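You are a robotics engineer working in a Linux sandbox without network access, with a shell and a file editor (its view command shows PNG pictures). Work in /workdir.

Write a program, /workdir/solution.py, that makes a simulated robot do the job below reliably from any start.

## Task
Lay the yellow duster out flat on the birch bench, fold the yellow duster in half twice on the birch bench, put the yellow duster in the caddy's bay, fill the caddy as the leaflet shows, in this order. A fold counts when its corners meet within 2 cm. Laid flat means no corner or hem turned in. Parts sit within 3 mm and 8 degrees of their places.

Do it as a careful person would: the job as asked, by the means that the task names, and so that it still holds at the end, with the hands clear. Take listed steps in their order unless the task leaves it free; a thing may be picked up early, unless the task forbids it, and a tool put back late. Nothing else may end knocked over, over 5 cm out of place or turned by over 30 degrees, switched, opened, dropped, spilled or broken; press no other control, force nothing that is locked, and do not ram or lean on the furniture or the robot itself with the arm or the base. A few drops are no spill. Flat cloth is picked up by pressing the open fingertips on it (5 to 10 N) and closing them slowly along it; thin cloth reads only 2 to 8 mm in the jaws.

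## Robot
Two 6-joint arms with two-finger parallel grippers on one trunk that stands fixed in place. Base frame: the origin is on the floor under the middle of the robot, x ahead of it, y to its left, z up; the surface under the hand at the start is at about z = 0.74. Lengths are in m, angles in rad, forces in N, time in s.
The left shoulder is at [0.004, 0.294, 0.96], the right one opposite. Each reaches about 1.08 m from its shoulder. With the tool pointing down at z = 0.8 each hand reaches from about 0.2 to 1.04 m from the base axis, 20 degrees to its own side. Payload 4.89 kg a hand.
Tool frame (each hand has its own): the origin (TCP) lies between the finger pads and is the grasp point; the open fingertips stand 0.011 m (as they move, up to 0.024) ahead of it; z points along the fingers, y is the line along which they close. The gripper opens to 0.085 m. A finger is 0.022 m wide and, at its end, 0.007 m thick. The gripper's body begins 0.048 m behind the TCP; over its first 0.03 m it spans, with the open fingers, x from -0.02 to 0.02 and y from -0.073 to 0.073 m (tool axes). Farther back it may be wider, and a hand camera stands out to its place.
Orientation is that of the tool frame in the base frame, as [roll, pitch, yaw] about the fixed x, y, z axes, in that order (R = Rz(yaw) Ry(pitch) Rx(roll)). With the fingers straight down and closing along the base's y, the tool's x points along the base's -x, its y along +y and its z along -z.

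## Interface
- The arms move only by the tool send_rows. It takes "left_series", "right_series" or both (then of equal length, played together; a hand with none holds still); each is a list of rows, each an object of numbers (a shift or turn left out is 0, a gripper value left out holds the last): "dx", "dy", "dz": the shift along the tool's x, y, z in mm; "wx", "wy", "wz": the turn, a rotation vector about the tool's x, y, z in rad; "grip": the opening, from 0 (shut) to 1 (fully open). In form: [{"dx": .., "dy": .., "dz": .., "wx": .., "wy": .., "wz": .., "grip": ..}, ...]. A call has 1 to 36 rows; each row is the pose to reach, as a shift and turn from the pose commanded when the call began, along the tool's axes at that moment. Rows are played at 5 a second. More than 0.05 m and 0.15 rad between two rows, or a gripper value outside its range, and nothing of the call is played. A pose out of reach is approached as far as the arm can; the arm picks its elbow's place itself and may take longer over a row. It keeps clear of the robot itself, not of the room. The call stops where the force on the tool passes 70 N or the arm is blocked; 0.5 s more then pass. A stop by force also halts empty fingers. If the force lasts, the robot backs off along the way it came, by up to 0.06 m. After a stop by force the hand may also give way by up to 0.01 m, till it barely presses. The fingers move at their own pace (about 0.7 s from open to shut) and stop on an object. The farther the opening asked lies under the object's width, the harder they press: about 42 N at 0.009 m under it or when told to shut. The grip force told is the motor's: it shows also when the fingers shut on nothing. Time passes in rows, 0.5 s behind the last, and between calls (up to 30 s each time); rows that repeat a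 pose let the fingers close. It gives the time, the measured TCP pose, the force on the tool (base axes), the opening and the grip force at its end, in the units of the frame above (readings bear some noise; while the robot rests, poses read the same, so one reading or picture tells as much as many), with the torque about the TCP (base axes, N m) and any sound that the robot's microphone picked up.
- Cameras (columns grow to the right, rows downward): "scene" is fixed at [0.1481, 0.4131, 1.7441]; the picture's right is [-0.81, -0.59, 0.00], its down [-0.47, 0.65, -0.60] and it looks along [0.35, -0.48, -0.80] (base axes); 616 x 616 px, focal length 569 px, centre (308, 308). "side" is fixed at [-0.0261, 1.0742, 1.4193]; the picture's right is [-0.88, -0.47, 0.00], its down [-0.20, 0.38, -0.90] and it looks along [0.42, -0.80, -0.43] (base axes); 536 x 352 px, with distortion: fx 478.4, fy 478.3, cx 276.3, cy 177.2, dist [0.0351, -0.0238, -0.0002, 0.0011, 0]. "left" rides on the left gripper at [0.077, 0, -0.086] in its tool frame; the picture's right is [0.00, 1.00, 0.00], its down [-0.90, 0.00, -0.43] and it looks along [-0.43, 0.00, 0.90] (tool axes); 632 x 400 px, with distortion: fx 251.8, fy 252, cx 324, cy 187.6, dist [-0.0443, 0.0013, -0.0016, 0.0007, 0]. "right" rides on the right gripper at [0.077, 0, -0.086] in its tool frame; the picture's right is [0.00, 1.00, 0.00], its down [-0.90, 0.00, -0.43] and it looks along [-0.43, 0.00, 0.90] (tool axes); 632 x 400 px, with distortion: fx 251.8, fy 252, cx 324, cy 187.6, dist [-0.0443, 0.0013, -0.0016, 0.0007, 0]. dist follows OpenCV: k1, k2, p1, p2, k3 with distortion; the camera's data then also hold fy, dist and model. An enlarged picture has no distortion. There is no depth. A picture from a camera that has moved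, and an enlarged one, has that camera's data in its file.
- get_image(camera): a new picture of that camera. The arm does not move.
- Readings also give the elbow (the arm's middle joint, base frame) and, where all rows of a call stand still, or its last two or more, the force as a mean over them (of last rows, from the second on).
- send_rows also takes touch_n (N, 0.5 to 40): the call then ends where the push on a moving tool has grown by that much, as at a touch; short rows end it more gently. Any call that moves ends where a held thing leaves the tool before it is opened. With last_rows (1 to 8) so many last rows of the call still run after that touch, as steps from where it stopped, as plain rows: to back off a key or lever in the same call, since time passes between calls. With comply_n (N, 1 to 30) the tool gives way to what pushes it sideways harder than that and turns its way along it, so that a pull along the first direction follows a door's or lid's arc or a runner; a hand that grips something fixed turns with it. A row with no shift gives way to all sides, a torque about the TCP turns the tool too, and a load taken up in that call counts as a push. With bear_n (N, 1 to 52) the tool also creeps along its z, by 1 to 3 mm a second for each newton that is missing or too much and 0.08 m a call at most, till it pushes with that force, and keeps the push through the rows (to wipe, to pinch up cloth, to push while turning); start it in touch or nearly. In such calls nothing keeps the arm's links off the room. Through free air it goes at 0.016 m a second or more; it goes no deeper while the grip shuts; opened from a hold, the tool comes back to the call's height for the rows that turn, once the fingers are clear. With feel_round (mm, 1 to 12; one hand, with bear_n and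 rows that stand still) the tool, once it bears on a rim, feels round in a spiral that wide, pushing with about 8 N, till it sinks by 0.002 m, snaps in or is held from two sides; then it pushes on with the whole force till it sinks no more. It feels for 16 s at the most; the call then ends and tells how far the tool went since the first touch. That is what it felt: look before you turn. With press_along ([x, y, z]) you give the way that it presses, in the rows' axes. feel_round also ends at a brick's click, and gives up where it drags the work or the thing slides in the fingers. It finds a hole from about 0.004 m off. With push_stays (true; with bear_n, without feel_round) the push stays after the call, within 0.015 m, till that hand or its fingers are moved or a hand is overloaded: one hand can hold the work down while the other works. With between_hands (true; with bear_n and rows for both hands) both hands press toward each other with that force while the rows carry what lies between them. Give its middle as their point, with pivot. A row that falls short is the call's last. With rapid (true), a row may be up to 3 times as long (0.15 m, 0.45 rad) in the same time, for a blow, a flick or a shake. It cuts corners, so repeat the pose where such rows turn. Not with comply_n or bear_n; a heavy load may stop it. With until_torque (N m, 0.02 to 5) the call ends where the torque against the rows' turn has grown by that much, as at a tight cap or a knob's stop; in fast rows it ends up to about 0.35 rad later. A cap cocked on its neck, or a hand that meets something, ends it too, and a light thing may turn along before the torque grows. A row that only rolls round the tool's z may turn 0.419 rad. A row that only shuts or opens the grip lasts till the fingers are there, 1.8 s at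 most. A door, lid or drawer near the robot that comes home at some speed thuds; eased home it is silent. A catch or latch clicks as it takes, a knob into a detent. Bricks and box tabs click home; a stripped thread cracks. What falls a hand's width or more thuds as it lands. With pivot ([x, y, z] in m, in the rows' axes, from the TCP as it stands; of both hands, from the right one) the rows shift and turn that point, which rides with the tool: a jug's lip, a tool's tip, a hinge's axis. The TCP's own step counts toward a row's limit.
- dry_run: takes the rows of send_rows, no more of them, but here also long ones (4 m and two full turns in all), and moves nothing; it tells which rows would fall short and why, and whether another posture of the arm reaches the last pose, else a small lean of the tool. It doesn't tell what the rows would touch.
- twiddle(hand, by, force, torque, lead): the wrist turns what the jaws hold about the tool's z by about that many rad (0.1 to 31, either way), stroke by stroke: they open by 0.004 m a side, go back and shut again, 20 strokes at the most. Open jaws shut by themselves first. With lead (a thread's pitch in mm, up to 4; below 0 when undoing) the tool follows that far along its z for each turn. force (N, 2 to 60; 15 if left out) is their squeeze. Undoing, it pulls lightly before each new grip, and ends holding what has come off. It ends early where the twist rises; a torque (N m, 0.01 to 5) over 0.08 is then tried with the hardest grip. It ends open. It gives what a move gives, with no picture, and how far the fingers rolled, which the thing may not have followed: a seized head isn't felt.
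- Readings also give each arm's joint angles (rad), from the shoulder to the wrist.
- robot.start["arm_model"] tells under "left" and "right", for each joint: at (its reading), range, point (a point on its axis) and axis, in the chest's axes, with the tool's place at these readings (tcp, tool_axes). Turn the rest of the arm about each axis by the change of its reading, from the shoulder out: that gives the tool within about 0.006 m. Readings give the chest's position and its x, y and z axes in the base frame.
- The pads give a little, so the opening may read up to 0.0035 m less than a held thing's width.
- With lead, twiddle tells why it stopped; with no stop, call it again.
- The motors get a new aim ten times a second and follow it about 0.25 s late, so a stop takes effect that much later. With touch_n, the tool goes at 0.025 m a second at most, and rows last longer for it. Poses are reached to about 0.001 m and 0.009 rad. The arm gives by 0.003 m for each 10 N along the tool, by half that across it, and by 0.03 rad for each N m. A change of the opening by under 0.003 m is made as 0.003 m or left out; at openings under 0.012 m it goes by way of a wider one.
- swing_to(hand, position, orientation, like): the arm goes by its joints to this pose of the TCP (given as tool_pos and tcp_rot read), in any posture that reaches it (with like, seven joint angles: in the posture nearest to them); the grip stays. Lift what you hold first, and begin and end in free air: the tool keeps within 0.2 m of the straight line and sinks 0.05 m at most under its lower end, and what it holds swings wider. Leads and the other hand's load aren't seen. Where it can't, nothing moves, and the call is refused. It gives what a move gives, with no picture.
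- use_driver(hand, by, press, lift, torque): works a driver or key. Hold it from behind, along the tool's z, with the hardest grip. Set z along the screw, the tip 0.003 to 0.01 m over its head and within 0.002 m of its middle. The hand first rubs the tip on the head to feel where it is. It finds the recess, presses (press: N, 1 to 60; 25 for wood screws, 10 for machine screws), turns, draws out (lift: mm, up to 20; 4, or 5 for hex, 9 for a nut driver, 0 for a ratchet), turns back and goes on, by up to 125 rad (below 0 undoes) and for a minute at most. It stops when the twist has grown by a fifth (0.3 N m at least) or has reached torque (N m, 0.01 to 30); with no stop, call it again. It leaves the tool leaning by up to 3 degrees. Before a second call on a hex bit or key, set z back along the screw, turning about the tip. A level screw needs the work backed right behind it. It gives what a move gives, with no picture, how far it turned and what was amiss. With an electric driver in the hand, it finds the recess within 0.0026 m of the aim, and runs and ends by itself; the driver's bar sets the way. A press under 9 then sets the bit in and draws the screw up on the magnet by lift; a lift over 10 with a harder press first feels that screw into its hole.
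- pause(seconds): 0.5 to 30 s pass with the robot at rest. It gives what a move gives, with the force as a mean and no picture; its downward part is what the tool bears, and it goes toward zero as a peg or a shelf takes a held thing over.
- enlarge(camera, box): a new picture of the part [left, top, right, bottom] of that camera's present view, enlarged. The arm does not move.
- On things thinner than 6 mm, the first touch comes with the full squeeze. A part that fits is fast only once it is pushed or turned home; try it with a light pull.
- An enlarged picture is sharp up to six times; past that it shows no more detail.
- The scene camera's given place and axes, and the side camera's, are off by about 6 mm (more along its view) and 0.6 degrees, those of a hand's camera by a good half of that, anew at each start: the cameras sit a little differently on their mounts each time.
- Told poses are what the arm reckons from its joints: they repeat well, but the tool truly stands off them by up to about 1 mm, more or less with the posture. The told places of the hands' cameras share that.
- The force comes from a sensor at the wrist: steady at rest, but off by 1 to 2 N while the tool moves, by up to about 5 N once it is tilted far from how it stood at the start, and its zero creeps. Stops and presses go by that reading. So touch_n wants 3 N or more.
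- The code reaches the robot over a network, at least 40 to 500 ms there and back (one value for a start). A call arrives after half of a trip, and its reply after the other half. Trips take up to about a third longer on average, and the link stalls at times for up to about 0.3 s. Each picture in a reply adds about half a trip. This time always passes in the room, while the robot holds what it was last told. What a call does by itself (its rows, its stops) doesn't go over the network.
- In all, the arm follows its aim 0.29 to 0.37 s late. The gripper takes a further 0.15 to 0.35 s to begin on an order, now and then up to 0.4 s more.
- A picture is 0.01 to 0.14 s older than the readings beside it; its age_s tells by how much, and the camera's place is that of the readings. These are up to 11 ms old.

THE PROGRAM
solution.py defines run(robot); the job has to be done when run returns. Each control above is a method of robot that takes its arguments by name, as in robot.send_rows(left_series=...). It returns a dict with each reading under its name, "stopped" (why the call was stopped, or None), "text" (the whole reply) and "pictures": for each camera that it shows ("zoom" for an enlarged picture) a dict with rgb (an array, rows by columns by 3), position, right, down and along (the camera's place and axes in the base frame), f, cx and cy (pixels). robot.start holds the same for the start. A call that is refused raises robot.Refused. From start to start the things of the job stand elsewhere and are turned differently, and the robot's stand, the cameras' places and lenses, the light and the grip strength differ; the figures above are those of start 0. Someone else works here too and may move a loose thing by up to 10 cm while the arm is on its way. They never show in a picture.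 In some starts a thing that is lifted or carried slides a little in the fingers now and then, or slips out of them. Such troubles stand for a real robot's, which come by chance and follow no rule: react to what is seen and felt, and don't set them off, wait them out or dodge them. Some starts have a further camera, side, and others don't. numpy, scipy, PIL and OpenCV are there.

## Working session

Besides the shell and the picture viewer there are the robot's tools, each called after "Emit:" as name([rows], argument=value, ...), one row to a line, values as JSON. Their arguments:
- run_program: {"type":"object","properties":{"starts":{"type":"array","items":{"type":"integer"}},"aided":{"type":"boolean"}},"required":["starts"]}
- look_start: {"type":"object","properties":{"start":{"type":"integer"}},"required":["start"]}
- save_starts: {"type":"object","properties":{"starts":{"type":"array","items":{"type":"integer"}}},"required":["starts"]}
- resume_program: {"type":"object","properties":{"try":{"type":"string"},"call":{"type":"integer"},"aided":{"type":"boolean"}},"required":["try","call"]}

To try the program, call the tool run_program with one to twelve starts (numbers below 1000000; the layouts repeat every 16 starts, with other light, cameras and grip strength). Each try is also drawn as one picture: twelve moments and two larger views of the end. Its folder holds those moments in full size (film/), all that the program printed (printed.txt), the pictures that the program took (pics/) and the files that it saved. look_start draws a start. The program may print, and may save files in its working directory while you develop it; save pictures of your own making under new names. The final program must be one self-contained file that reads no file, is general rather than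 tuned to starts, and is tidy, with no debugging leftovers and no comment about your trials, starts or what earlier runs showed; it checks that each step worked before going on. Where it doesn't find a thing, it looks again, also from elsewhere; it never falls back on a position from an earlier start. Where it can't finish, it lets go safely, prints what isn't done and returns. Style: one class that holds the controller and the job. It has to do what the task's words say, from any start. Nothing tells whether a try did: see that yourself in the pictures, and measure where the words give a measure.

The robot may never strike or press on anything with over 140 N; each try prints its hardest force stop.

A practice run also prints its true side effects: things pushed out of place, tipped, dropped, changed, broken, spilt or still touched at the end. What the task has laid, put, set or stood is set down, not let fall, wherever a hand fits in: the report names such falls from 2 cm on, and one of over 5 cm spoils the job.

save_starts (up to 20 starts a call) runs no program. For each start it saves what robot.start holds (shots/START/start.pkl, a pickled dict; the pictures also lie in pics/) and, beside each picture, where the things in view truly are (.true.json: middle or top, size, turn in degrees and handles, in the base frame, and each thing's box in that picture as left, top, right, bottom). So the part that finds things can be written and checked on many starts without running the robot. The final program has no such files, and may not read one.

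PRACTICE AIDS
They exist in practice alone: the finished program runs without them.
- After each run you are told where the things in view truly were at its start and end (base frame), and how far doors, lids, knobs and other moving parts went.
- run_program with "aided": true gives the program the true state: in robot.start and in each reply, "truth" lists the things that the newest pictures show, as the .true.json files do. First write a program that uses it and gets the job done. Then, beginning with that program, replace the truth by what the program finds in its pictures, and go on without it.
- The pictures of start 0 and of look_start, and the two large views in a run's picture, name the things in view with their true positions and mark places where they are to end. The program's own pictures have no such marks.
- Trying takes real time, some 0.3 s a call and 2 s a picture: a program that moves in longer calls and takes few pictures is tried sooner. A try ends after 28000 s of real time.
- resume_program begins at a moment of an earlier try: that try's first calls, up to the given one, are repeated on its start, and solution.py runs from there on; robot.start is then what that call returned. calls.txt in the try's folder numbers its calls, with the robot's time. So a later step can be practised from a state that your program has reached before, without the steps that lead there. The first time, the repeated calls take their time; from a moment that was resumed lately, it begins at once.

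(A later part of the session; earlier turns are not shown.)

```bash
cd /workdir/dev; cat src/00_head.py src/10_geom.py src/35_duster.py src/50_ctl.py src/80_job.py src/90_run.py
```

```text
"""Lay out and fold a duster, put it in a caddy, and fill the caddy with bottles, jars and brushes.

A hand's pose is the vector [x, y, z, yaw, lean x, lean y]: the tool points down, is turned by
yaw about the vertical (at 0 its camera is on the robot's side) and then leans so that the
fingers point along the horizontal vector 'lean', by that vector's length in rad.
"""
import functools
import itertools
import re
from types import SimpleNamespace

import cv2
import numpy as np
from scipy import ndimage, optimize, spatial
from scipy.spatial.transform import Rotation

BENCH = 0.74                       # height of the bench top
BENCH_SIZE = (0.81, 1.31)
FREE_END = 0.25                    # so much of its left end has nothing beside it
SHELF = (0.6, 0.55)                # its front edge, behind and above the front edge of the bench
HANDS = ("left", "right")
OPEN = 0.085
DOWN = np.diag([-1.0, 1.0, -1.0])
UP = np.array([0.0, 0.0, 1.0])


# ---------------------------------------------------------------- geometry

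def unit(v):
    v = np.asarray(v, float)
    return v / np.maximum(np.linalg.norm(v, axis=-1, keepdims=True), 1e-12)


def length(v):
    return np.linalg.norm(v, axis=-1)


def wrap(angle):
    return (angle + np.pi) % (2 * np.pi) - np.pi


def heading(v):
    v = np.asarray(v)
    return np.arctan2(v[..., 1], v[..., 0])


def way(angle):
    """The horizontal unit vector with this heading."""
    return np.stack([np.cos(angle), np.sin(angle)], -1)


def across(v):
    """A horizontal vector turned a quarter turn to the left."""
    v = np.asarray(v)
    return np.stack([-v[..., 1], v[..., 0]], -1)


def turned(v, angle):
    v = np.asarray(v, float)
    return v * np.cos(angle) + across(v) * np.sin(angle)


def at_height(xy, z):
    xy = np.asarray(xy, float)[..., :2]
    return np.concatenate([xy, np.broadcast_to(np.asarray(z, float)[..., None], xy.shape[:-1] + (1,))], -1)


def box_round(middle, half):
    """The corners of an upright box."""
    return middle + np.array(list(itertools.product((-1, 1), repeat=3))) * half


def pose_of(place, yaw=0.0, lean=(0.0, 0.0)):
    return np.array([*place, yaw, *lean], float)


def raised(pose, by, along=UP):
    return pose + np.concatenate([by * along, np.zeros(3)])


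def axes_of(pose):
    """The tool's axes (as columns) at a pose, or at each of many."""
    pose = np.asarray(pose, float)
    flat = pose.reshape(-1, 6)
    swing = Rotation.from_rotvec(np.stack([flat[:, 5], -flat[:, 4], 0 * flat[:, 4]], 1))
    twist = Rotation.from_rotvec(flat[:, 3:4] * UP)
    return ((swing * twist).as_matrix() @ DOWN).reshape(pose.shape[:-1] + (3, 3))


def backed(pose, by):
    """A pose drawn back along the fingers."""
    return raised(pose, -by, axes_of(pose)[:, 2])


def lean_along(direction):
    return unit(direction[:2]) * np.arccos(np.clip(-direction[2], -1, 1))


def pose_from(place, axes):
    lean = lean_along(axes[:, 2])
    twist = Rotation.from_rotvec([-lean[1], lean[0], 0]).as_matrix() @ axes @ DOWN
    return pose_of(place, heading(twist[:, 0]), lean)


def tip_reach(opening):
    """How far the fingertips stand ahead of the TCP at this opening."""
    return np.sqrt(0.0575 ** 2 - (opening / 2 - 0.0055) ** 2) - 0.033


def tip_pose(tip, yaw, lean, opening):
    """The pose that has the middle of the fingertips at this place."""
    pose = pose_of(tip, yaw, lean)
    pose[:3] -= tip_reach(opening) * axes_of(pose)[:, 2]
    return pose


def hand_balls(opening):
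    """Balls (x, y, z, radius in the tool frame) that cover the gripper and its camera."""
    half, tip = opening / 2, tip_reach(opening)
    balls = [(0, 0, -0.092, 0.040), (0, 0, -0.125, 0.042), (0.05, 0, -0.112, 0.018)]
    balls += [(0.082 + dx, dy, -0.098 + dx * 0.48, 0.019) for dx in (-0.011, 0.011) for dy in (-0.011, 0.011)]
    for side in (-1, 1):
        balls += [(x, side * (half + 0.0037), tip - z, 0.0037)
                  for x in (-0.0075, 0, 0.0075) for z in (0.0037, 0.010, 0.017, 0.025, 0.033)]
        balls += [(x, side * (half + y), tip - z, r) for x in (-0.007, 0.007)
                  for y, z, r in ((0.006, 0.030, 0.006), (0.009, 0.039, 0.008), (0.018, 0.048, 0.009),
                                  (0.024, 0.058, 0.008))]
        balls += [(0, side * (0.045 + half * 0.35), -0.062, 0.016), (0, side * (0.012 + half / 2), -0.058, 0.02)]
    return np.array(balls)


def arm_balls(shoulder, poses):
    """Balls that cover the arm at each pose, their radii, and how far each pose is within reach.

    The arm is solved in the posture that it starts in, with the elbow up.
    """
    side = np.sign(shoulder[1])
    axes = axes_of(poses)
    along = axes[:, :, 2]
    wrist = poses[:, :3] - 0.242 * along
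    span = length(wrist[:, :2] - shoulder[:2])
    pan = heading(wrist[:, :2] - shoulder[:2]) + side * np.arcsin(np.minimum(0.134 / span, 1))
    ahead = at_height(way(pan), 0.0)
    inward = -side * np.cross(UP, ahead)
    link = unit(np.cross(along, -side * inward))
    knuckle = wrist - 0.1 * link
    out, up = np.sum((knuckle - shoulder) * ahead, 1), knuckle[:, 2] - shoulder[2]
    reach = np.hypot(out, up)
    rise = np.arctan2(up, out) + np.arccos(np.clip((0.425 ** 2 + reach ** 2 - 0.392 ** 2) / (0.85 * reach), -1, 1))
    elbow = shoulder + 0.425 * (np.cos(rise)[:, None] * ahead + np.sin(rise)[:, None] * UP)
    forearm_end = knuckle - 0.134 * inward
    roll = np.arctan2(np.sum(np.cross(link, axes[:, :, 0]) * along, 1), -np.sum(link * axes[:, :, 0], 1))
    within = np.min([0.812 - reach, reach - 0.162 + 0.65 * np.minimum(up, 0), out - 0.07, span - 0.19,
                     knuckle[:, 0] - 0.11, (2.98 - np.abs(roll)) * 0.1], 0)
    capsules = [(shoulder + 0.04 * inward, shoulder + 0.16 * inward, 0.062, 3),
                (shoulder + 0.138 * inward, elbow + 0.138 * inward, 0.052, 8),
                (elbow + 0.15 * inward, elbow + 0.02 * inward, 0.06, 3),
                (elbow + 0.007 * inward, forearm_end + 0.007 * inward, 0.041, 10),
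                (forearm_end - 0.013 * inward, knuckle, 0.042, 5),
                (knuckle - 0.02 * link, wrist, 0.042, 4),
                (wrist - 0.02 * along, wrist + 0.09 * along, 0.043, 4)]
    centres = np.stack([a + (b - a) * t for a, b, _, n in capsules for t in np.linspace(0, 1, n)], 1)
    return centres, np.array([r for _, _, r, n in capsules for _ in range(n)]), within


def box_gap(points, centre, yaw, half):
    """Distance of points from a box that is turned about the vertical."""
    offset = points - centre
    local = np.concatenate([turned(offset[..., :2], -yaw), offset[..., 2:]], -1)
    beyond = np.abs(local) - half
    return length(np.maximum(beyond, 0)) + np.minimum(beyond.max(-1), 0)


def hull_gap(points, faces):
    """Distance of points from a convex body, by the planes of its faces."""
    return (points @ faces[:, :3].T + faces[:, 3]).max(-1)


def cylinder_gap(points, foot, axis, height, radius):
    offset = points - foot
    up = offset @ axis
    beyond = np.stack([length(offset - up[..., None] * axis) - radius, np.abs(up - height / 2) - height / 2], -1)
    return length(np.maximum(beyond, 0)) + np.minimum(beyond.max(-1), 0)


# ---------------------------------------------------------------- the duster

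DUSTER = 0.275                     # its side
PINCH = 0.04                       # the opening from which the fingers pinch it up
STRIDE = 0.002                     # between the points of its outline

OVERHANG = 0.032                   # how far it is slid over the bench's end, to be taken by its faces
BITE = 0.02                        # how deep the fingers take it there
MOSTLY_OPEN = 0.75                 # from this share of its area on, it is no longer laid on its other face
ROUNDS = 30                        # how often it is handled at the most

DUSTER_STEPS = ("the duster isn't laid flat", "the duster isn't folded", "the duster isn't folded a second time", "the duster isn't in the bay")
# How it looks after each step: the range of the share of its area that shows, of its short and of its long sides,
# and how much of a corner may be missing.
LOOKS = [((0.96, 1.05), (0.26, 0.285), (0.26, 0.285), 0.0085),
         ((0.47, 0.515), (0.128, 0.145), (0.255, 0.287), 0.012),
         ((0.225, 0.29), (0.115, 0.155), (0.125, 0.16), 0.028),
         ((0.225, 0.295), (0.115, 0.155), (0.125, 0.162), 0.028)]


DEBUG = {}  # dev
def duster_cover(view, grid, floor):
    """From 0 to 1: how surely the duster covers each cell of a map of the bench in a view."""
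    rgb = sample(view.rgb, project(view, at_height(grid, floor + 0.001)))
    tone = tones(cv2.GaussianBlur(rgb.astype(np.float32), (0, 0), 0.8))
    yellow = tone[..., 2] - tone[..., 1]
    wood = np.percentile(yellow[(rgb.max(-1) > 50) & (tone[..., 1] > 0.1)], 20)
    return np.clip((yellow - wood - 0.1) / 0.4, 0, 1) * (tone[..., 1] > 0) * (rgb.max(-1) > 12)


def trace_duster(views, grid, floor):
    """The duster's outline (anticlockwise), its thickness just inside each point of that, and its map of heights."""
    step = grid[1, 0, 0] - grid[0, 0, 0]
    cover = np.mean([duster_cover(view, grid, floor) for view in views], 0)
    mask = largest_patch(ndimage.binary_opening(cover > 0.5))
    heights, agreement = height_map(views, grid, floor + np.concatenate([np.arange(-2, 12), np.arange(12, 56, 1.5)]) / 1000)
    heights = np.where(agreement > 0.15, heights - floor, 0.02)
    contours = cv2.findContours(np.uint8(mask), cv2.RETR_EXTERNAL, cv2.CHAIN_APPROX_NONE)[0]
    cells = ndimage.gaussian_filter1d(max(contours, key=len)[:, 0, ::-1] * 1.0, 1.5, axis=0, mode="wrap")
    if np.sum(across(cells) * np.roll(cells, -1, 0)) < 0:
        cells = cells[::-1]
    run = np.concatenate([[0], np.cumsum(length(np.diff(cells, axis=0)))])
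    cells = np.stack([np.interp(np.arange(0, run[-1], STRIDE / step), run, column) for column in cells.T], 1)
    inward = way(corner_angles(cells, 0.012)[1])
    thickness = np.median([ndimage.map_coordinates(heights, (cells + inward * depth / step).T, order=0)
                           for depth in (0.005, 0.008, 0.011)], 0)
    outline = grid[0, 0] + cells * step
    corners = four_corners(outline)
    tips = outline[length(outline[:, None] - corners).argmin(0)]
    sides = length(corners - np.roll(corners, 1, 0)).reshape(2, 2).T
    DEBUG.update(cells=grid[mask], heights=heights[mask])  # dev
    return SimpleNamespace(outline=outline, thickness=thickness, share=mask.sum() * (step / DUSTER) ** 2, corners=corners, tips=tips,
                           sides=sides[np.argsort(sides.sum(1))], gap=length(tips - corners).max(),
                           skew=np.subtract(*length(tips[:2] - tips[2:])))


def corner_angles(outline, span=0.022):
    """The inner angle at each point of an outline, and the heading that halves it."""
    count = round(span / STRIDE)
    ahead, behind = (heading(np.roll(outline, shift, 0) - outline) for shift in (-count, count))
    angles = (behind - ahead) % (2 * np.pi)
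    return angles, ahead + angles / 2


def find_hems(duster):
    """Sides of the outline to take the duster by, the most promising first: a score and their first and last point's numbers.

    Its right side is preferred. Laying it down by that turns it a quarter turn, so that one hem after the other is turned out.
    """
    outline, count = duster.outline, len(duster.outline)
    angles = corner_angles(outline)[0]
    thin = ndimage.uniform_filter1d(np.clip((0.007 - duster.thickness) / 0.004, 0, 1), 21, mode="wrap")
    worth = 0.04 * np.exp(-(np.maximum(angles - 1.6, 0) / 0.6) ** 2) * (1 + thin)
    ends = {*np.flatnonzero((angles == ndimage.minimum_filter1d(angles, 15, mode="wrap")) & (angles < 2.6)), *np.flatnonzero(angles < 3.3)[::12]}
    hems = []
    for first, last in itertools.permutations(ends, 2):
        span = outline[last] - outline[first]
        if 0.12 < length(span) < 1.08 * DUSTER:
            side = outline.take(np.arange(first, first + (last - first) % count), 0, mode="wrap")
            bulge = np.max((outline[first] - side) @ across(unit(span)))
            dislike = np.interp(heading(span), (-0.7, -0.3, 0.6, 1.2, 1.9, 2.5), (0.06, 0.03, 0.04, 0.18, 0.18, 0.09), period=2 * np.pi)
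            hems.append((length(span) - 1.5 * bulge - dislike * (1 if duster.share < MOSTLY_OPEN else 3) + worth[first] + worth[last], first, last))
    chosen = []
    for score, *pair in sorted(hems, reverse=True):
        if all(length(outline[pair] - outline[others]).max() > 0.025 for _, *others in chosen):
            chosen.append((score, *pair))
    return chosen


def from_left(corners):
    """The four corners, beginning with those of the left side, and the direction in which that side looks."""
    corners = np.roll(corners, -np.argmax((corners + np.roll(corners, -1, 0))[:, 1]), 0)
    return corners, unit(corners[:2].sum(0) - corners[2:].sum(0))


def four_corners(outline):
    """Where the sides of a four-sided outline meet, anticlockwise."""
    slant = np.radians(cv2.minAreaRect(np.float32(outline))[2]) + np.pi / 4
    tips = np.argmax(outline @ way(slant + np.arange(4) * np.pi / 2).T, 0)
    sides = []
    for first, last in zip(tips, np.roll(tips, -1)):
        count = max((last - first) % len(outline), 4)
        points = outline.take(np.arange(first + count // 8, first + count - count // 8), 0, mode="wrap")
        along, place = cv2.fitLine(np.float32(points * 1000), cv2.DIST_L1, 0, 0.01, 0.001).reshape(2, 2)
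        sides.append([*across(along), -across(along) @ place / 1000])
    meetings = np.cross(np.roll(sides, 1, 0), sides)
    return meetings[:, :2] / (meetings[:, 2:] + 1e-9)


class CaddyJob:
    """Controls the two arms and does the job with them."""

    def __init__(self, robot):
        self.robot = robot
        self.reading = dict(robot.start)
        chest = np.array(self.reading["chest axes"]).T
        self.shoulder = {hand: self.reading["chest position"] + chest @ robot.start["arm_model"][hand]["point"][0]
                         for hand in HANDS}
        self.aim = {hand: self.measured(hand) for hand in HANDS}
        self.aim_known = dict.fromkeys(HANDS, True)
        self.opening = dict.fromkeys(HANDS, OPEN)
        self.mount = {hand: np.zeros(6) for hand in HANDS}
        self.wood = dict.fromkeys(HANDS)
        self.corner = None          # the bench's near right corner
        self.caddy = None           # x, y and yaw
        self.board = None           # x, y and yaw
        self.duster = None          # x and y of its middle
        self.steps = 0              # how many of the duster's steps are done
        self.blocks = {}            # hulls round the things that stay where they are
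        self.parts = [SimpleNamespace(name=name, paint=paint, kind=kind, socket=socket, foot=None, axis=UP, seated=False, tried=[])
                      for name, paint, kind, socket in PARTS]
        self.load = None            # the part in the right hand, with its foot and axis in the tool frame

    # ------------------------------------------------------------ moving

    def measured(self, hand):
        axes = Rotation.from_euler("xyz", self.reading[hand + "_tcp_rot"]).as_matrix()
        return self.unwound(hand, pose_from(self.reading[hand + "_tool_pos"], axes))

    def force(self, hand):
        return np.array(self.reading[hand + "_contact_force"])

    def width(self, hand):
        return self.reading[hand + "_grip_width"]

    def tips(self, hand):
        return backed(self.aim[hand], -tip_reach(self.opening[hand]))[:3]

    def off_by(self, goals):
        return max(length(self.measured(hand)[:3] - goal[:3]) for hand, goal in goals.items())

    def pan(self, hand, wrist):
        """The heading of the arm when its wrist is over this place."""
        out = wrist[..., :2] - self.shoulder[hand][:2]
        return heading(out) + np.sign(self.shoulder[hand][1]) * np.arcsin(np.minimum(0.134 / length(out), 1))

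    def unwound(self, hand, poses):
        """The same poses, with yaw counted from the middle of the wrist's range."""
        poses = np.array(poses, float)
        pan = self.pan(hand, poses[..., :3] - 0.242 * axes_of(poses)[..., 2])
        poses[..., 3] = pan + wrap(poses[..., 3] - pan)
        return poses

    def series(self, rows):
        """Each hand's poses as the robot takes them: as steps from its present aim."""
        series = {}
        for hand, poses in rows.items():
            axes = axes_of(self.aim[hand])
            turns = Rotation.from_matrix(axes.T @ axes_of(poses)).as_rotvec()
            for last, turn in zip(turns, turns[1:]):
                turn -= 2 * np.pi * unit(turn) * (length(turn - last) > np.pi)
            steps = np.hstack([(poses[:, :3] - self.aim[hand][:3]) @ axes * 1000, turns])
            series[hand + "_series"] = [dict(zip(("dx", "dy", "dz", "wx", "wy", "wz"), step)) for step in steps.tolist()]
        return series

    def play(self, rows, grips=None, **options):
        """Send each hand through its poses, one a row; tells why the robot stopped early, if it did.

        Cloth that leaves the fingers is no reason to stop.
        """
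        first, count = 0, len(next(iter(rows.values())))
        while first < count:
            batch = {hand: np.array(poses)[first:first + 36] for hand, poses in rows.items()}
            series = self.series(batch)
            for hand, poses in batch.items():
                self.aim[hand] = poses[-1]
                for row, opening in zip(series[hand + "_series"], [] if grips is None else grips[first:]):
                    row["grip"] = float(np.clip(opening / OPEN, 0, 1))
                    self.opening[hand] = opening
            reply = self.robot.send_rows(**series, **options)
            self.reading.update(reply)
            short = re.search(r"hand out of reach.*", reply["text"])
            for hand in rows:
                cut_short = reply["stopped"] or short or "bear_n" in options
                if cut_short or not self.aim_known[hand]:
                    self.aim[hand] = self.measured(hand)
                    self.aim_known[hand] = not cut_short and length(self.force(hand)) < 3
            slip = re.search(r"row (\d+).*left the tool", reply["stopped"] or "")
            if reply["stopped"] and (self.load or not slip):
                return reply["stopped"]
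            if short and self.off_by({hand: poses[-1] for hand, poses in batch.items()}) > 0.015:
                return short[0]
            misses = np.sum([length(poses - self.aim[hand]) for hand, poses in batch.items()], 0)
            first += 1 + np.argmin(misses[:int(slip[1])]) if slip else 36
        return None

    def rows_through(self, goals, speed, starts=None):
        """Rows that lead each hand through its waypoints, all in step, easing in and out."""
        ways = {hand: np.vstack([(starts or self.aim)[hand], poses]) for hand, poses in goals.items()}
        for points in ways.values():
            points[:, 3] = np.unwrap(points[:, 3])
        legs = [np.diff(points, axis=0) for points in ways.values()]
        spans = np.max([np.maximum(length(leg[:, :3]) / speed, (np.abs(leg[:, 3]) + length(leg[:, 4:])) / 0.72)
                        for leg in legs], 0) + 1e-6
        knots = np.concatenate([[0], np.cumsum(spans)])
        count = int(np.ceil(knots[-1] * 5))
        pace = np.array([0.5] + [1.0] * (count - 1) + [0.5]) if count > 2 else np.ones(count)
        times = np.cumsum(pace) / pace.sum() * knots[-1]
        return {hand: np.stack([np.interp(times, knots, column) for column in points.T], 1)
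                for hand, points in ways.items()}

    def move(self, goals, speed=0.24, grip=None, **options):
        rows = self.rows_through(goals, speed)
        count = len(next(iter(rows.values())))
        return self.play(rows, None if grip is None else [grip] * count, **options)

    def lead(self, goals, speed):
        """A move that has to get to its end."""
        if stopped := self.move(goals, speed):
            raise RuntimeError(f"the arms were stopped: {stopped}")

    def set_grip(self, hands, openings, **options):
        """Work the fingers through these openings while the hands stand still."""
        return self.play({hand: [self.aim[hand]] * len(openings) for hand in hands}, openings, **options)

    # ------------------------------------------------------------ looking

    def look(self, hand, at=None):
        """A picture from a hand's camera; given points, an enlarged one that just shows them."""
        if at is None:
            picture = self.robot.get_image(camera=hand)["pictures"][hand]
        else:
            whole = self.camera_of(hand)
            pixels = project(whole, at)
            size = np.array(whole.rgb.shape[1::-1])
            low, high = pixels.min(0), pixels.max(0)
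            half = size / 2 * np.clip(np.max((high - low) / size), 1 / 6, 1)
            middle = np.clip((low + high) / 2, half, size - half)
            box = np.round([*(middle - half), *(middle + half)]).astype(int).tolist()
            picture = self.robot.enlarge(camera=hand, box=box)["pictures"]["zoom"]
        view = mounted(view_from(picture), self.mount[hand])
        view.wood, view.clear = self.wood[hand], clear_of_fingers(view, self.measured(hand), self.width(hand))
        return view

    def camera_of(self, hand, pose=None):
        """The hand's camera as it would stand at a pose."""
        view, start = view_from(self.robot.start["pictures"][hand]), self.robot.start
        first = Rotation.from_euler("xyz", start[hand + "_tcp_rot"]).as_matrix()
        pose = self.aim[hand] if pose is None else pose
        change = axes_of(pose) @ first.T
        view.told_eye = pose[:3] + change @ (view.told_eye - start[hand + "_tool_pos"])
        view.told_axes = view.told_axes @ change.T
        return mounted(view, self.mount[hand])

    @staticmethod
    def viewpoint(target, distance, yaw, slant=(0.0, 0.0)):
        """The pose that has the target in the clear part of the picture, seen along a slant from above."""
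        axes = axes_of(pose_of(target, yaw, slant))
        axes = axes @ Rotation.from_rotvec([0, 0.2, 0]).as_matrix()
        sight = axes_of(pose_of(target, yaw, slant))[:, 2]
        return pose_from(target - distance * sight - axes @ [0.077, 0, -0.086], axes)

    # ------------------------------------------------------------ the whole job

    def work(self):
        """Do the steps in their order, each only after the one before it has turned out well."""
        self.survey()
        self.find_parts()
        self.log('surveyed')  # dev
        self.steps = self.do_duster()
        self.log('RESULT', self.steps)  # dev
        if self.V.get('fill', 1e9) < self.robot.t: return  # dev
        if 'fill' in self.V: self.steps = 4  # dev
        if self.steps < 4:
            return
        for part in 2 * self.parts:
            if not part.seated:
                self.tag = part.paint  # dev
                self.seat(part)
        self.tag = 'end'  # dev
        self.check_sockets()
        self.log('end', ' | '.join(self.ptext(p) for p in self.parts))  # dev
        self.duster = on_caddy(self.caddy, BAY_MIDDLE)[:2]
        self.shape_log(self.see_duster(), 4)  # dev
        if not self.in_bay(self.see_duster().corners.mean(0)):
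            self.steps = 3

    def stand_clear(self):
        """Set down what the hands still hold, and take them away from the things."""
        if self.load:
            self.put_back()
        if not all(self.opening.values()):
            self.leave_cloth()
        for hand in HANDS:
            self.travel({hand: self.parked(hand)}, OPEN)

    def run(self):
        for stage in (self.work, self.stand_clear):
            try:
                stage()
            except (RuntimeError, self.robot.Refused) as trouble:
                self.log('TROUBLE stop', trouble)  # dev
                print(f"Stopped: {trouble}.")
        undone = [*DUSTER_STEPS[self.steps:], *(f"the {part.name} isn't in its socket" for part in self.parts if not part.seated)]
        self.log('RESULT', undone)  # dev
        print(f"Not done: {'; '.join(undone)}." if undone else "The duster lies folded in the bay and the caddy is filled.")


def run(robot):
    CaddyJob(robot).run()
```

```bash
cd /workdir/dev; cat src/55_room.py; cat devlib.py; cat t47.py; cat t12.py
```

```text
    # ------------------------------------------------------------ keeping clear

    def balls(self, hand, poses, opening):
        """Centres and radii of balls that cover a hand, its load and its arm at each pose, and the reserve of reach."""
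        poses, own = np.atleast_2d(poses), hand_balls(opening)
        if self.load and hand == "right":
            kind = self.load.part.kind
            heights = np.arange(0.6 * kind.radius, kind.height, 0.008)[:, None]
            own = np.vstack([own, np.hstack([self.load.foot + heights * self.load.axis, 0 * heights + kind.radius])])
        centres, radii, within = arm_balls(self.shoulder[hand], poses)
        placed = poses[:, None, :3] + own[:, :3] @ axes_of(poses).transpose(0, 2, 1)
        big = own[:, 3] > 0.015
        folded = (length(np.hstack([placed[:, big], centres[:, -8:]])[:, :, None] - centres[:, None, :8])
                  - np.concatenate([own[big, 3], radii[-8:]])[:, None] - radii[:8])
        return np.hstack([placed, centres]), np.concatenate([own[:, 3], radii]), np.minimum(within, folded.min((1, 2)) - 0.022)

    def room_gap(self, points, but=None):
        """How far points are from the walls, the shelf and the things on the bench, but for one part."""
        x, y, z = np.moveaxis(points - at_height(self.corner, BENCH), -1, 0)
        gaps = [y, BENCH_SIZE[0] - x, np.maximum(SHELF[0] - x, SHELF[1] - z)]
        gaps += [hull_gap(points, hull.equations) for hull in self.blocks.values()]
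        if self.caddy is not None:
            gaps.append(np.maximum(box_gap(points, at_height(self.caddy, BENCH), self.caddy[2], [*CADDY_HALF, CADDY_TOP - BENCH]),
                                   -box_gap(points, on_caddy(self.caddy, BAY_MIDDLE, BENCH), self.caddy[2], [*BAY_HALF, 1])))
        if self.board is not None:
            gaps.append(box_gap(points, at_height(self.board, BENCH), self.board[2], [*BOARD_HALF, BOARD_TOP - BENCH]))
            gaps.append(box_gap(points, on_caddy(self.board, HOLDER[0], BOARD_TOP), self.board[2], HOLDER[1]))
        gaps += [cylinder_gap(points, part.foot, part.axis, part.kind.height, max(part.kind.radius, 0.009))
                 for part in self.parts if part.foot is not None and part is not but]
        return np.min(gaps, 0)

    def gaps(self, hand, poses, opening, but=None):
        """For each pose and each ball of the hand and arm, its gap to the room; below zero where out of reach."""
        centres, radii, within = self.balls(hand, poses, opening)
        gaps = self.room_gap(centres, but)
        x, y, z = np.moveaxis(centres - at_height(self.corner, BENCH), -1, 0)
        gaps = np.where(radii > 0.01, np.minimum(gaps, np.maximum(z, np.minimum(y - BENCH_SIZE[1], FREE_END - x))), gaps) - radii
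        return np.where(within[:, None] > 0, gaps, within[:, None] - 0.1)

    def clearance(self, hand, poses, opening, but=None):
        return self.gaps(hand, poses, opening, but).min(1)

    def apart(self, left, right, opening, crosswise=False):
        """The gap between the two arms at pairs of poses, or at every left pose with every right one."""
        (a, a_radii, _), (b, b_radii, _) = self.balls("left", left, opening), self.balls("right", right, opening)
        for radii in (a_radii, b_radii):
            radii[-37:] += [0.015] * 34 + [0.004] * 3          # the arms' housings have corners that the balls miss
        in_a, in_b = ((radii > 0.007) | (np.arange(len(radii)) % 7 == 0) for radii in (a_radii, b_radii))
        a, b, both = a[:, in_a], b[:, in_b], a_radii[in_a, None] + b_radii[in_b]

        def gaps(one, other):
            squares = np.sum(one ** 2, -1)[..., None] + np.sum(other ** 2, -1)[..., None, :]
            return (np.sqrt(np.abs(squares - 2 * one @ np.swapaxes(other, -1, -2))) - both).min((-1, -2))

        return np.array([gaps(one, b) for one in a]) if crosswise else gaps(a, b)

    def leeway(self, rows, opening, but=None):
        """For each row, the least gap to the room and between the arms; a hand without rows stands still."""
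        left, right = (rows.get(hand, self.aim[hand]) for hand in HANDS)
        return np.min([self.apart(left, right, opening),
                       *(self.clearance(hand, poses, opening, but) for hand, poses in rows.items())], 0)

    def legs_to(self, goals, opening, margin=0.014):
        """The stops (up, across, down) of the lowest clear way from where the hands are to their goals."""
        ends = {hand: self.unwound(hand, [self.aim[hand], goal]) for hand, goal in goals.items()}
        lowest = min(poses[:, 2].min() for poses in ends.values())
        at_ends = self.leeway(ends, opening) - 0.002
        detours = itertools.product([0, *np.arange(lowest + 0.02, 1.0, 0.02), 1.03, 1.12], (0, -0.08, 0.08, -0.16, 0.2))
        ways = []
        for height, aside in sorted(detours, key=lambda detour: max(detour[0], lowest) + 2 * abs(detour[1])):
            stops = {}
            for hand, (first, last) in ends.items():
                middle = raised((first + last) / 2, aside, np.array([-0.5, np.sign(self.shoulder[hand][1]), 0]))
                stops[hand] = np.array([first, middle, last, last])
                stops[hand][:3, 2] = np.maximum(stops[hand][:3, 2], height)
            rows = self.rows_through(stops, 0.06)
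            run = np.cumsum(np.max([length(np.diff(poses[:, :4], axis=0, prepend=poses[:1, :4]) * (1, 1, 1, 0.05))
                                    for poses in rows.values()], 0))
            needed = np.minimum(margin, np.minimum(at_ends[0] + 0.08 * run, at_ends[1] + 0.08 * (run[-1] - run)))
            gaps = self.leeway(rows, opening)
            ways.append((np.min(gaps - needed), gaps.min(), stops))
            if ways[-1][0] >= 0:
                break
        spare, gap, stops = max(ways, key=lambda tried: tried[0])
        if spare < 0 and gap < min(0.002, *at_ends):
            raise RuntimeError("there is no clear way for the arm")
        return [{hand: poses[leg] for hand, poses in stops.items()} for leg in ([0], [1, 2], [3])]

    def within_reach(self, ways, opening):
        """Whether the robot, too, finds that the hands can get to the beginning of these ways and go along them."""
        try:
            legs = self.legs_to({hand: raised(poses[0], 0.02) for hand, poses in ways.items()}, opening)
        except RuntimeError:
            return False
        rows = {hand: np.vstack([*(leg[hand] for leg in legs), poses]) for hand, poses in ways.items()}
        text = self.robot.dry_run(**self.series(rows))["text"]  # dev
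        if "fall short" in text: self.log('DRY', text[:200])  # dev
        return "fall short" not in text  # dev
        return "fall short" not in self.robot.dry_run(**self.series(rows))["text"]

    def travel(self, goals, grip=None):
        """Bring hands to their goals through free air, by a detour where the straight way isn't clear."""
        rows, starts = {hand: [] for hand in goals}, self.aim
        for leg in self.legs_to(goals, max(map(self.width, goals)) if grip is None else grip):
            for hand, poses in self.rows_through(leg, 0.24, starts).items():
                rows[hand] += [*poses, poses[-1]]
            starts = {hand: poses[-1] for hand, poses in leg.items()}
        stopped = self.play(rows, None if grip is None else [grip] * len(rows[hand]))
        if not stopped and self.off_by(goals) > 0.004:
            self.log('OFF', self.off_by(goals))  # dev
            self.aim.update({hand: self.measured(hand) for hand in goals})
            stopped = self.move(goals, 0.06)
        if stopped or self.off_by(goals) > 0.01:
            raise RuntimeError(f"the arm didn't get to its goal: {stopped or 'out of reach'}")

    def parked(self, hand):
        return pose_of((0.38, 0.36 * np.sign(self.shoulder[hand][1]), 1.04))

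    def face(self, hand, target, distance, slant=(0.0, 0.0), yaw=0.0):
        """Bring a hand's camera before a target, as nearly from this side as there is room; the other hand gives way."""
        other = HANDS[hand == "left"]
        if length(self.aim[other][:3] - self.parked(other)[:3]) > 0.02:
            self.travel({other: self.parked(other)})
        shifts = plan_grid((-0.6, -0.6), (0.61, 0.61), 0.1).reshape(-1, 2)
        for shift in shifts[np.argsort(length(shifts))]:
            goal = {hand: self.viewpoint(target, distance, yaw, slant + shift)}
            if self.leeway(goal, OPEN).min() > 0.025:
                return self.travel(goal, OPEN if self.opening[hand] else None)
        raise RuntimeError("the camera can't be brought into place")

    def look_round(self, hand, target, half, distance, slants):
        """Enlarged views of a box round the target, along each of these slants."""
        views = []
        for slant in slants:
            self.face(hand, target, distance, np.array(slant))
            views.append(self.look(hand, box_round(target, half)))
        return views

    # ------------------------------------------------------------ the survey

    def survey(self):
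        """Look over the bench from high up, and find the things on it and the errors of the hands' cameras."""
        views = {hand: [] for hand in HANDS}
        for x, sides, slant in ((0.46, (0.5, -0.36), 0.0), (0.76, (0.42, -0.2), 0.4)):
            self.move({hand: self.viewpoint(at_height((x, y), BENCH), 0.55, 0, (slant, 0)) for hand, y in zip(HANDS, sides)})
            for hand in HANDS:
                views[hand].append(self.look(hand))
        self.move({"left": self.viewpoint(at_height((0.5, 0.06), BENCH), 0.52, 0), "right": self.parked("right")})
        views["left"].append(self.look("left"))
        for hand in HANDS:
            self.wood[hand] = wood_tone(views[hand])
            for view in views[hand]:
                view.wood = self.wood[hand]
        self.map_room(views)
        self.find_caddy("left")
        for hand in HANDS:
            self.calibrate(hand)
        self.map_room(views)
        self.duster = self.corner + (0.22, 0.9)

    def map_room(self, views):
        views = [mounted(view, self.mount[hand]) for hand in HANDS for view in views[hand]]
        self.corner = find_corner(views)
        hulls = {"leaflet": find_leaflet(views, self.corner), "shirt": find_shirt(views, self.corner)}
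        self.blocks = {name: hull for name, hull in hulls.items() if hull}

    def find_caddy(self, hand):
        """Search the bench for the caddy, beginning where it was last seen."""
        places = [self.corner + (0.22, y) for y in (0.68, 0.45, 0.9)]
        for near in places if self.caddy is None else [self.caddy[:2], *places]:
            for slant in ((0, 0), (0.2, -0.3)):
                view, = self.look_round(hand, at_height(near, CADDY_TOP), (0.22, 0.24, 0), 0.48, [slant])
                caddy, count = search_caddy(view, near - 0.26, near + 0.26)
                if count > 3.5:
                    return self.put_caddy(caddy)
        raise RuntimeError("the caddy isn't to be seen")

    def put_caddy(self, caddy):
        """Note the caddy's pose, and with it those of the parts in it."""
        self.caddy = caddy
        for part in self.parts:
            if part.seated:
                part.foot, part.axis = on_caddy(caddy, part.socket, SOCKET_FLOOR), UP

    def sight_caddy(self, view, tolerance=0.0006):
        """The view with the numbers and pixel places of the caddy's dots in it, or None if it shows too few."""
        caddy = self.caddy
        for _ in range(2):
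            numbers, pixels = sight_dots(view, caddy)
            if len(numbers) >= 3:
                caddy, _, miss = fit_caddy([(view, numbers, pixels)], caddy)
                if miss < tolerance:
                    self.put_caddy(caddy)
                    return view, numbers, pixels
            middle = on_caddy(self.caddy, DOT_PLACES.mean(0))[:2]
            caddy = search_caddy(view, middle - 0.17, middle + 0.17)[0]
        return None

    def calibrate(self, hand):
        """Find how the hand's camera sits on its mount, from views of the caddy's dots with the hand turned."""
        side = np.sign(self.shoulder[hand][1])
        for _ in range(3):
            sightings = []
            for yaw, slant in ((0, (0, 0)), (1.5, (0.2, -0.2 * side)), (-1.5, (0.2, -0.2 * side))):
                middle = on_caddy(self.caddy, DOT_PLACES.mean(0))
                self.face(hand, middle, 0.27, np.array(slant), yaw - 0.4 * side)
                sightings.append(self.sight_caddy(self.look(hand, box_round(middle, (0.11, 0.11, 0))), 0.003))
            if all(sightings):
                caddy, mount, miss = fit_caddy(sightings, self.caddy, self.mount[hand])
                self.log('cal', hand, caddy, mount, miss, [len(s[1]) for s in sightings])  # dev
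                if miss < 0.0005:
                    self.mount[hand] = mount
                    return self.put_caddy(caddy)
            self.find_caddy(hand)
        raise RuntimeError("the caddy can't be measured")


import pickle, time
np.set_printoptions(precision=4,suppress=True,linewidth=200)
class Spy:
    "wraps the robot: logs calls, keeps the truth"
    def __init__(s,robot):
        s._r=robot; s.start=robot.start; s.Refused=robot.Refused; s.truth=robot.start.get('truth'); s.n=0; s.f=open('log.txt','a',buffering=1); s.t=0
    def __getattr__(s,k):
        f=getattr(s._r,k)
        def g(**kw):
            r=f(**kw); s.n+=1; s.t=r.get('time_s',s.t)
            if r.get('truth'): s.truth=r['truth']
            odd=[l[:170] for l in r['text'].split('\n') if not l.startswith(('left_','right_','chest','time_s','left joints','right joints','taken','stops so far')) and ' times; it has' not in l]
            if odd and 'changed by as much' not in odd[0] and 'every row' not in odd[0]: s.log('   !',k,odd)
            return r
        return g
    def log(s,*a): print(f'[{s.n} {s.t:.0f}]',*a,file=s.f)
    def thing(s,n):
        t=[t for t in (s.truth or []) if n in t['name']]
        return t[0] if t else None
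class Dev(CaddyJob):
    V={}
    def __init__(s,robot,origin=None,call=0):
        spy=Spy(robot); now=dict(robot.start)
        if origin:
            spy.start=pickle.load(open('/workdir/runs/%s/start.pkl'%origin,'rb'))
        else: pickle.dump(dict(robot.start),open('start.pkl','wb'))
        super().__init__(spy); s.k=0; s.log=s.robot.log; s.tag=''
        if origin:
            s.reading.update(now); s.aim={h:s.measured(h) for h in HANDS}; s.opening={h:s.width(h) for h in HANDS}
            import glob
            V=[pickle.load(open(f,'rb')) for f in sorted(glob.glob('/workdir/runs/%s/view*.pkl'%origin))]
            s.restore([v for v in V if v['call']<=call][-1]['state'])
    def restore(s,S):
        s.corner,s.caddy,s.board,s.wood,s.mount=S['corner'],S['caddy'],S['board'],S['wood'],S['mounts']
        s.blocks={k:spatial.ConvexHull(p) for k,p in S['blocks'].items()}
        s.duster=S.get('duster')
        for p,q in zip(s.parts,S['parts']): p.foot,p.axis,p.seated=q
    def look(s,hand,at=None):
        v=super().look(hand,at); s.k+=1; v.hand,v.pose,v.opening=hand,s.measured(hand),s.width(hand)
        d={k:x for k,x in vars(v).items() if isinstance(x,(np.ndarray,tuple,str,float)) and (k=='rgb' or np.size(x)<100)}; d['state']=dict(duster=s.duster,corner=s.corner,caddy=s.caddy,board=s.board,blocks={k:h.points for k,h in s.blocks.items()},wood=s.wood,mounts=s.mount,parts=[(p.foot,p.axis,p.seated) for p in s.parts])
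        d['rgb']=cv2.imencode('.png',v.rgb)[1]; d['truth']=s.robot.truth; d['call']=s.robot.n; d['tag']=s.tag; d['mount']=s.mount[hand]
        pickle.dump(d,open('view%03d.pkl'%s.k,'wb')); return v
    def cl(s,tag=''):
        t=s.robot.thing('duster')
        if t: s.log(tag,'duster',t['own_corners'],t['lies_open'],t['top_z'])
    def st(s,h,tag=''): s.log(tag,h,s.measured(h),'err',(s.measured(h)-s.aim[h])[:3]*1000,'F',s.force(h),'w',s.width(h))
    def note(s,**k):
        pickle.dump(k,open('note%03d.pkl'%s.k,'wb'))
    def film(s,tag):
        if getattr(s,'filming',False):
            for c in ('side','scene'):
                if c in s.robot.start['pictures']:
                    cv2.imwrite('film%03d_%s.jpg'%(s.robot.n,tag),s.robot.get_image(camera=c)['pictures'][c]['rgb'][...,::-1]); break
    def peek(s, name):
        if not s.V.get('peek'): return
        tag = s.tag; s.tag = 'p' + name + tag; s.look('left'); s.tag = tag; s.corners_log(name)
    def corners_log(s, name):
        t = s.robot.thing('duster'); o = at_height(s.corner + (0, BENCH_SIZE[1]), BENCH)
        if t: s.log('C', name, ' '.join('(%.0f,%.0f,%.0f)' % tuple((np.array(p) - o) * 1000) for p in t['own_corners']), 'tips', ((s.tips('left') - o) * 1000).round(), 'w %.1f' % (s.width('left') * 1000))
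    def wipe(self,corner,outward):
        along=-across(outward)
        start=tip_pose(at_height(corner+0.028*outward+0.052*along,BENCH+0.012),heading(outward),(0,0),0.06)
        self.travel({'left':raised(start,0.03)},0.06); self.lead({'left':start},0.08)
        self.stroke({'left':at_height(0.0125*along,0)},(0.06,0.085),4,5); self.lead({'left':raised(self.aim['left'],0.05)},0.1)
    def true_room(s):
        T=s.robot.thing; b=np.array(T('bench')['top'][:2]); s.corner=b-np.array(BENCH_SIZE)/2
        c=T('finishing caddy'); bay=np.array(T('bay')['top']); s.caddy=np.array([*c['centre'][:2],heading(bay-c['centre'])-np.pi/2])
        P=s.corner+np.array([[0.48,1.16],[0.47,1.2],[0.43,1.25],[0.35,1.28],[0.32,1.26],[0.29,1.23],[0.28,1.17],[0.35,1.09],[0.41,1.08],[0.45,1.08]])
        s.blocks={'shirt':spatial.ConvexHull(np.vstack([at_height(P,BENCH-0.05),at_height(P,BENCH+0.04),at_height((P+P.mean(0))/2,BENCH+0.08)]))}
        l=T('leaflet')
        if l:
            y=np.radians(l['yaw'])+np.pi/2; c=np.array(l['centre'][:2])
            s.blocks['leaflet']=spatial.ConvexHull([at_height(c+turned((x,w),y),z) for w in(-.21,.21) for x,z in((-.097,BENCH-.05),(-.097,BENCH+.005),(.097,BENCH-.05),(.097,1.005),(.07,1.005))])
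    def true_part(s,p):
        n={'white':'clear'}.get(p.paint,p.paint); T=[t for t in (s.robot.truth or []) if n in t['name'] and t['name'].split()[-1] in('bottle','jar','brush')]
        if not T: return None
        return T[0] if p.foot is None else min(T,key=lambda t:length(np.array(t['centre'])-p.foot))
    def ptext(s,p):
        if p.foot is None: return p.paint[:4]+' NONE'
        t=s.true_part(p); e=(p.foot+p.axis*p.kind.height/2-t['centre'])*1000 if t else np.zeros(3)
        return '%s %.2f e%.1f,%.1f,%.1f t%.0f/%s'%(p.paint[:4],getattr(p,'fit',0),*e,np.degrees(np.arccos(p.axis[2])),t and t['tilt'])
    def parts_log(s,n): s.log('parts',n,s.board,' | '.join(s.ptext(p) for p in s.parts if not p.seated))
    def part_log(s,p,f): s.log('inspect',f,s.ptext(p),p.foot)
    def true_stage(s):
        t=s.robot.thing('duster')
        if not t: return None
        c=np.array(t['own_corners']); d=length(c[:,None]-c[None])
        half=min(max(d[0,1],d[2,3]),max(d[0,3],d[1,2])); inb=s.in_bay(np.array(t['centre'][:2]))
        return SimpleNamespace(open=t['lies_open'],half=half,quarter=d.max(),top=t['top_z'],bay=inb,cz=c[:,2].max())
    def shape_log(s,d,steps):
        d.__dict__.update(DEBUG); T=s.true_stage(); s.peeking=s.V.get('peek',0) and steps>=2
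        pickle.dump((s.tag,steps,s.robot.thing('duster'),d),open('shape_%s.pkl'%s.tag,'wb'))
        s.log('SHAPE',s.tag,'stage',steps,'area %.3f'%d.share,'sides',(d.sides.ravel()*1000).round().astype(int),'gap %.0f skew %.0f'%(d.gap*1000,d.skew*1000),'h90 %.0f'%(1000*np.percentile(d.heights,90)),
              'TRUE',T and 'open %.2f half %.0f quarter %.0f top %.0f cz %.0f bay %d'%(T.open,T.half*1000,T.quarter*1000,(T.top-BENCH)*1000,(T.cz-BENCH)*1000,T.bay))
        if steps>=2: s.corners_log(s.tag); s.log('   seen',((d.corners-s.corner-(0,BENCH_SIZE[1]))*1000).round().tolist())
        return s.robot.t>s.V.get('limit',1e9)+(220 if steps>=2 else 60 if steps==1 else 0)
def shot_dev(robot,k):
    import json,glob
    j=Dev.__new__(Dev); spy=Spy(robot); now=dict(robot.start); spy.start=pickle.load(open(f'/workdir/shots/{k}/start.pkl','rb'))
    CaddyJob.__init__(j,spy); j.k=0; j.log=spy.log; j.tag=''; j.reading.update(now); j.aim={h:j.measured(h) for h in HANDS}; j.opening={h:j.width(h) for h in HANDS}
    T={}
    for f in glob.glob(f'/workdir/shots/{k}/pics/*.true.json'):
        J=json.load(open(f)); J=J if isinstance(J,list) else [v for v in J.values() if isinstance(v,list)][0]
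        for t in J: T[t['name']]=t
    spy.truth=list(T.values()); j.true_room(); j.duster=j.corner+(.2,.93); return j
def aided_dev(robot):
    j=Dev(robot); j.true_room(); j.duster=j.corner+(.2,.93); return j
def pop_variant():
    import os,fcntl
    with open('/workdir/dev/queue.txt','r+') as f:
        fcntl.flock(f,fcntl.LOCK_EX); L=f.read().split('\n'); f.seek(0); f.truncate(); f.write('\n'.join(L[1:])); return L[0]
def which_shot(robot):
    return next(k for k in range(16) if np.allclose(pickle.load(open(f'/workdir/shots/{k}/start.pkl','rb'))['pictures']['left']['position'],robot.start['pictures']['left']['position'],atol=3e-4))
from mock import *
exec(open('f1.py').read())
import traceback
for k in map(int,sys.argv[1:]):
    j=Edge(M(k)); L=[]; j.log=lambda *a:L.append(a)
    try: j.true_room()
    except Exception as e: print(k,'no truth',e); continue
    j.move({h:j.parked(h) for h in HANDS}); o=j.corner+(0,1.31)
    try:
        j.slide_out(fake(np.array([j.corner[0]+.1,j.lane(.3,.295)]),0.03,.137,.275))
        d=fake(o+(.105,.032-.1375),0,.137,.275); j.travel({'left':j.viewpoint(at_height(o+(.1,-.1),BENCH),.4,0)})
        j.take_edge(d,.007); j.turn_over(d)
        j.slide_out(fake(o+(.105,-.175),0,.137,.14))
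        d=fake(o+(.105,.032-.07),0,.137,.14); j.take_edge(d,.018); j.to_bay()
        print(k,j.caddy.round(2),[ (a[0],a[1].min().round(3)) if a[0]=='leeway' else a for a in L if a[0] in('leeway','bay')],round(j.robot.t))
    except Exception: print(k,traceback.format_exc()[-500:])
from dv import *
import os
exec(open('devlib.py').read())
class R:
    Refused=Exception
    def dry_run(s,**k): return dict(text='')
    def __init__(s,k):
        s.start=pickle.load(open(f'/workdir/shots/{k%16}/start.pkl','rb')); T={}
        for f in glob.glob(f'/workdir/shots/{k%16}/pics/*.true.json'):
            J=json.load(open(f)); J=J if isinstance(J,list) else [v for v in J.values() if isinstance(v,list)][0]
            for t in J: T[t['name']]=t
        s.start['truth']=list(T.values())
def fake(mid,yaw,a,b):
    c=mid+turned(np.array([(-a,-b),(a,-b),(a,b),(-a,b)])/2,yaw)
    o=np.vstack([np.linspace(p,q,int(length(q-p)/STRIDE),endpoint=False) for p,q in zip(c,np.roll(c,-1,0))])
    return SimpleNamespace(outline=o,thickness=np.full(len(o),.002),corners=c,tips=c)
if __name__=='__main__':
  for k in map(int,sys.argv[1:]):
    j=Dev(R(k)); j.log=lambda *a:0
    try: j.true_room()
    except Exception as e: print(k,'no truth',e); continue
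    j.variant='E'; j.aim={h:j.parked(h) for h in HANDS}; out=[]; got=[]
    def carry(p,*a): got.append(p); j.spine=p.drag; out.append('k%d c%.1f e%.2f s%s'%(p.courses.index(p.course),p.cost,p.end[0]-j.corner[0],list(p.splays.values())))
    j.carry=carry
    mid,yaw=np.array([j.corner[0]+.16,j.lane(.3,.295)]),0
    def T(f,*a):
        t=time.time()
        try: f(*a)
        except RuntimeError as e: out.append('FAIL')
        out[-1]+=' t%.0f'%(time.time()-t)
    F=fake(mid,yaw,.275,.275); n=len(F.outline)//4
    import lib
    for side in (0,):
        lib.find_hems=lambda d:[(1,side*n,(side+1)*n)]; j.one_hand_plans=lambda *a:[]
        T(j.spread,F,0)
    T(j.fold,F,0,0); p=got[-1]
    T(j.fold,fake(p.end[:2]-.058*way(p.drag),p.drag,.14,.28),0,1); p=got[-1]
    T(j.stow,fake(p.end[:2]-.048*way(p.drag),p.drag,.118,.14),0); out[-1]+=' drag %.1f tilt %.2f'%(got[-1].drag,got[-1].course[-1][2])
    print(k,j.corner,'lane',(mid-j.corner).round(2),'|',' | '.join(out))
```

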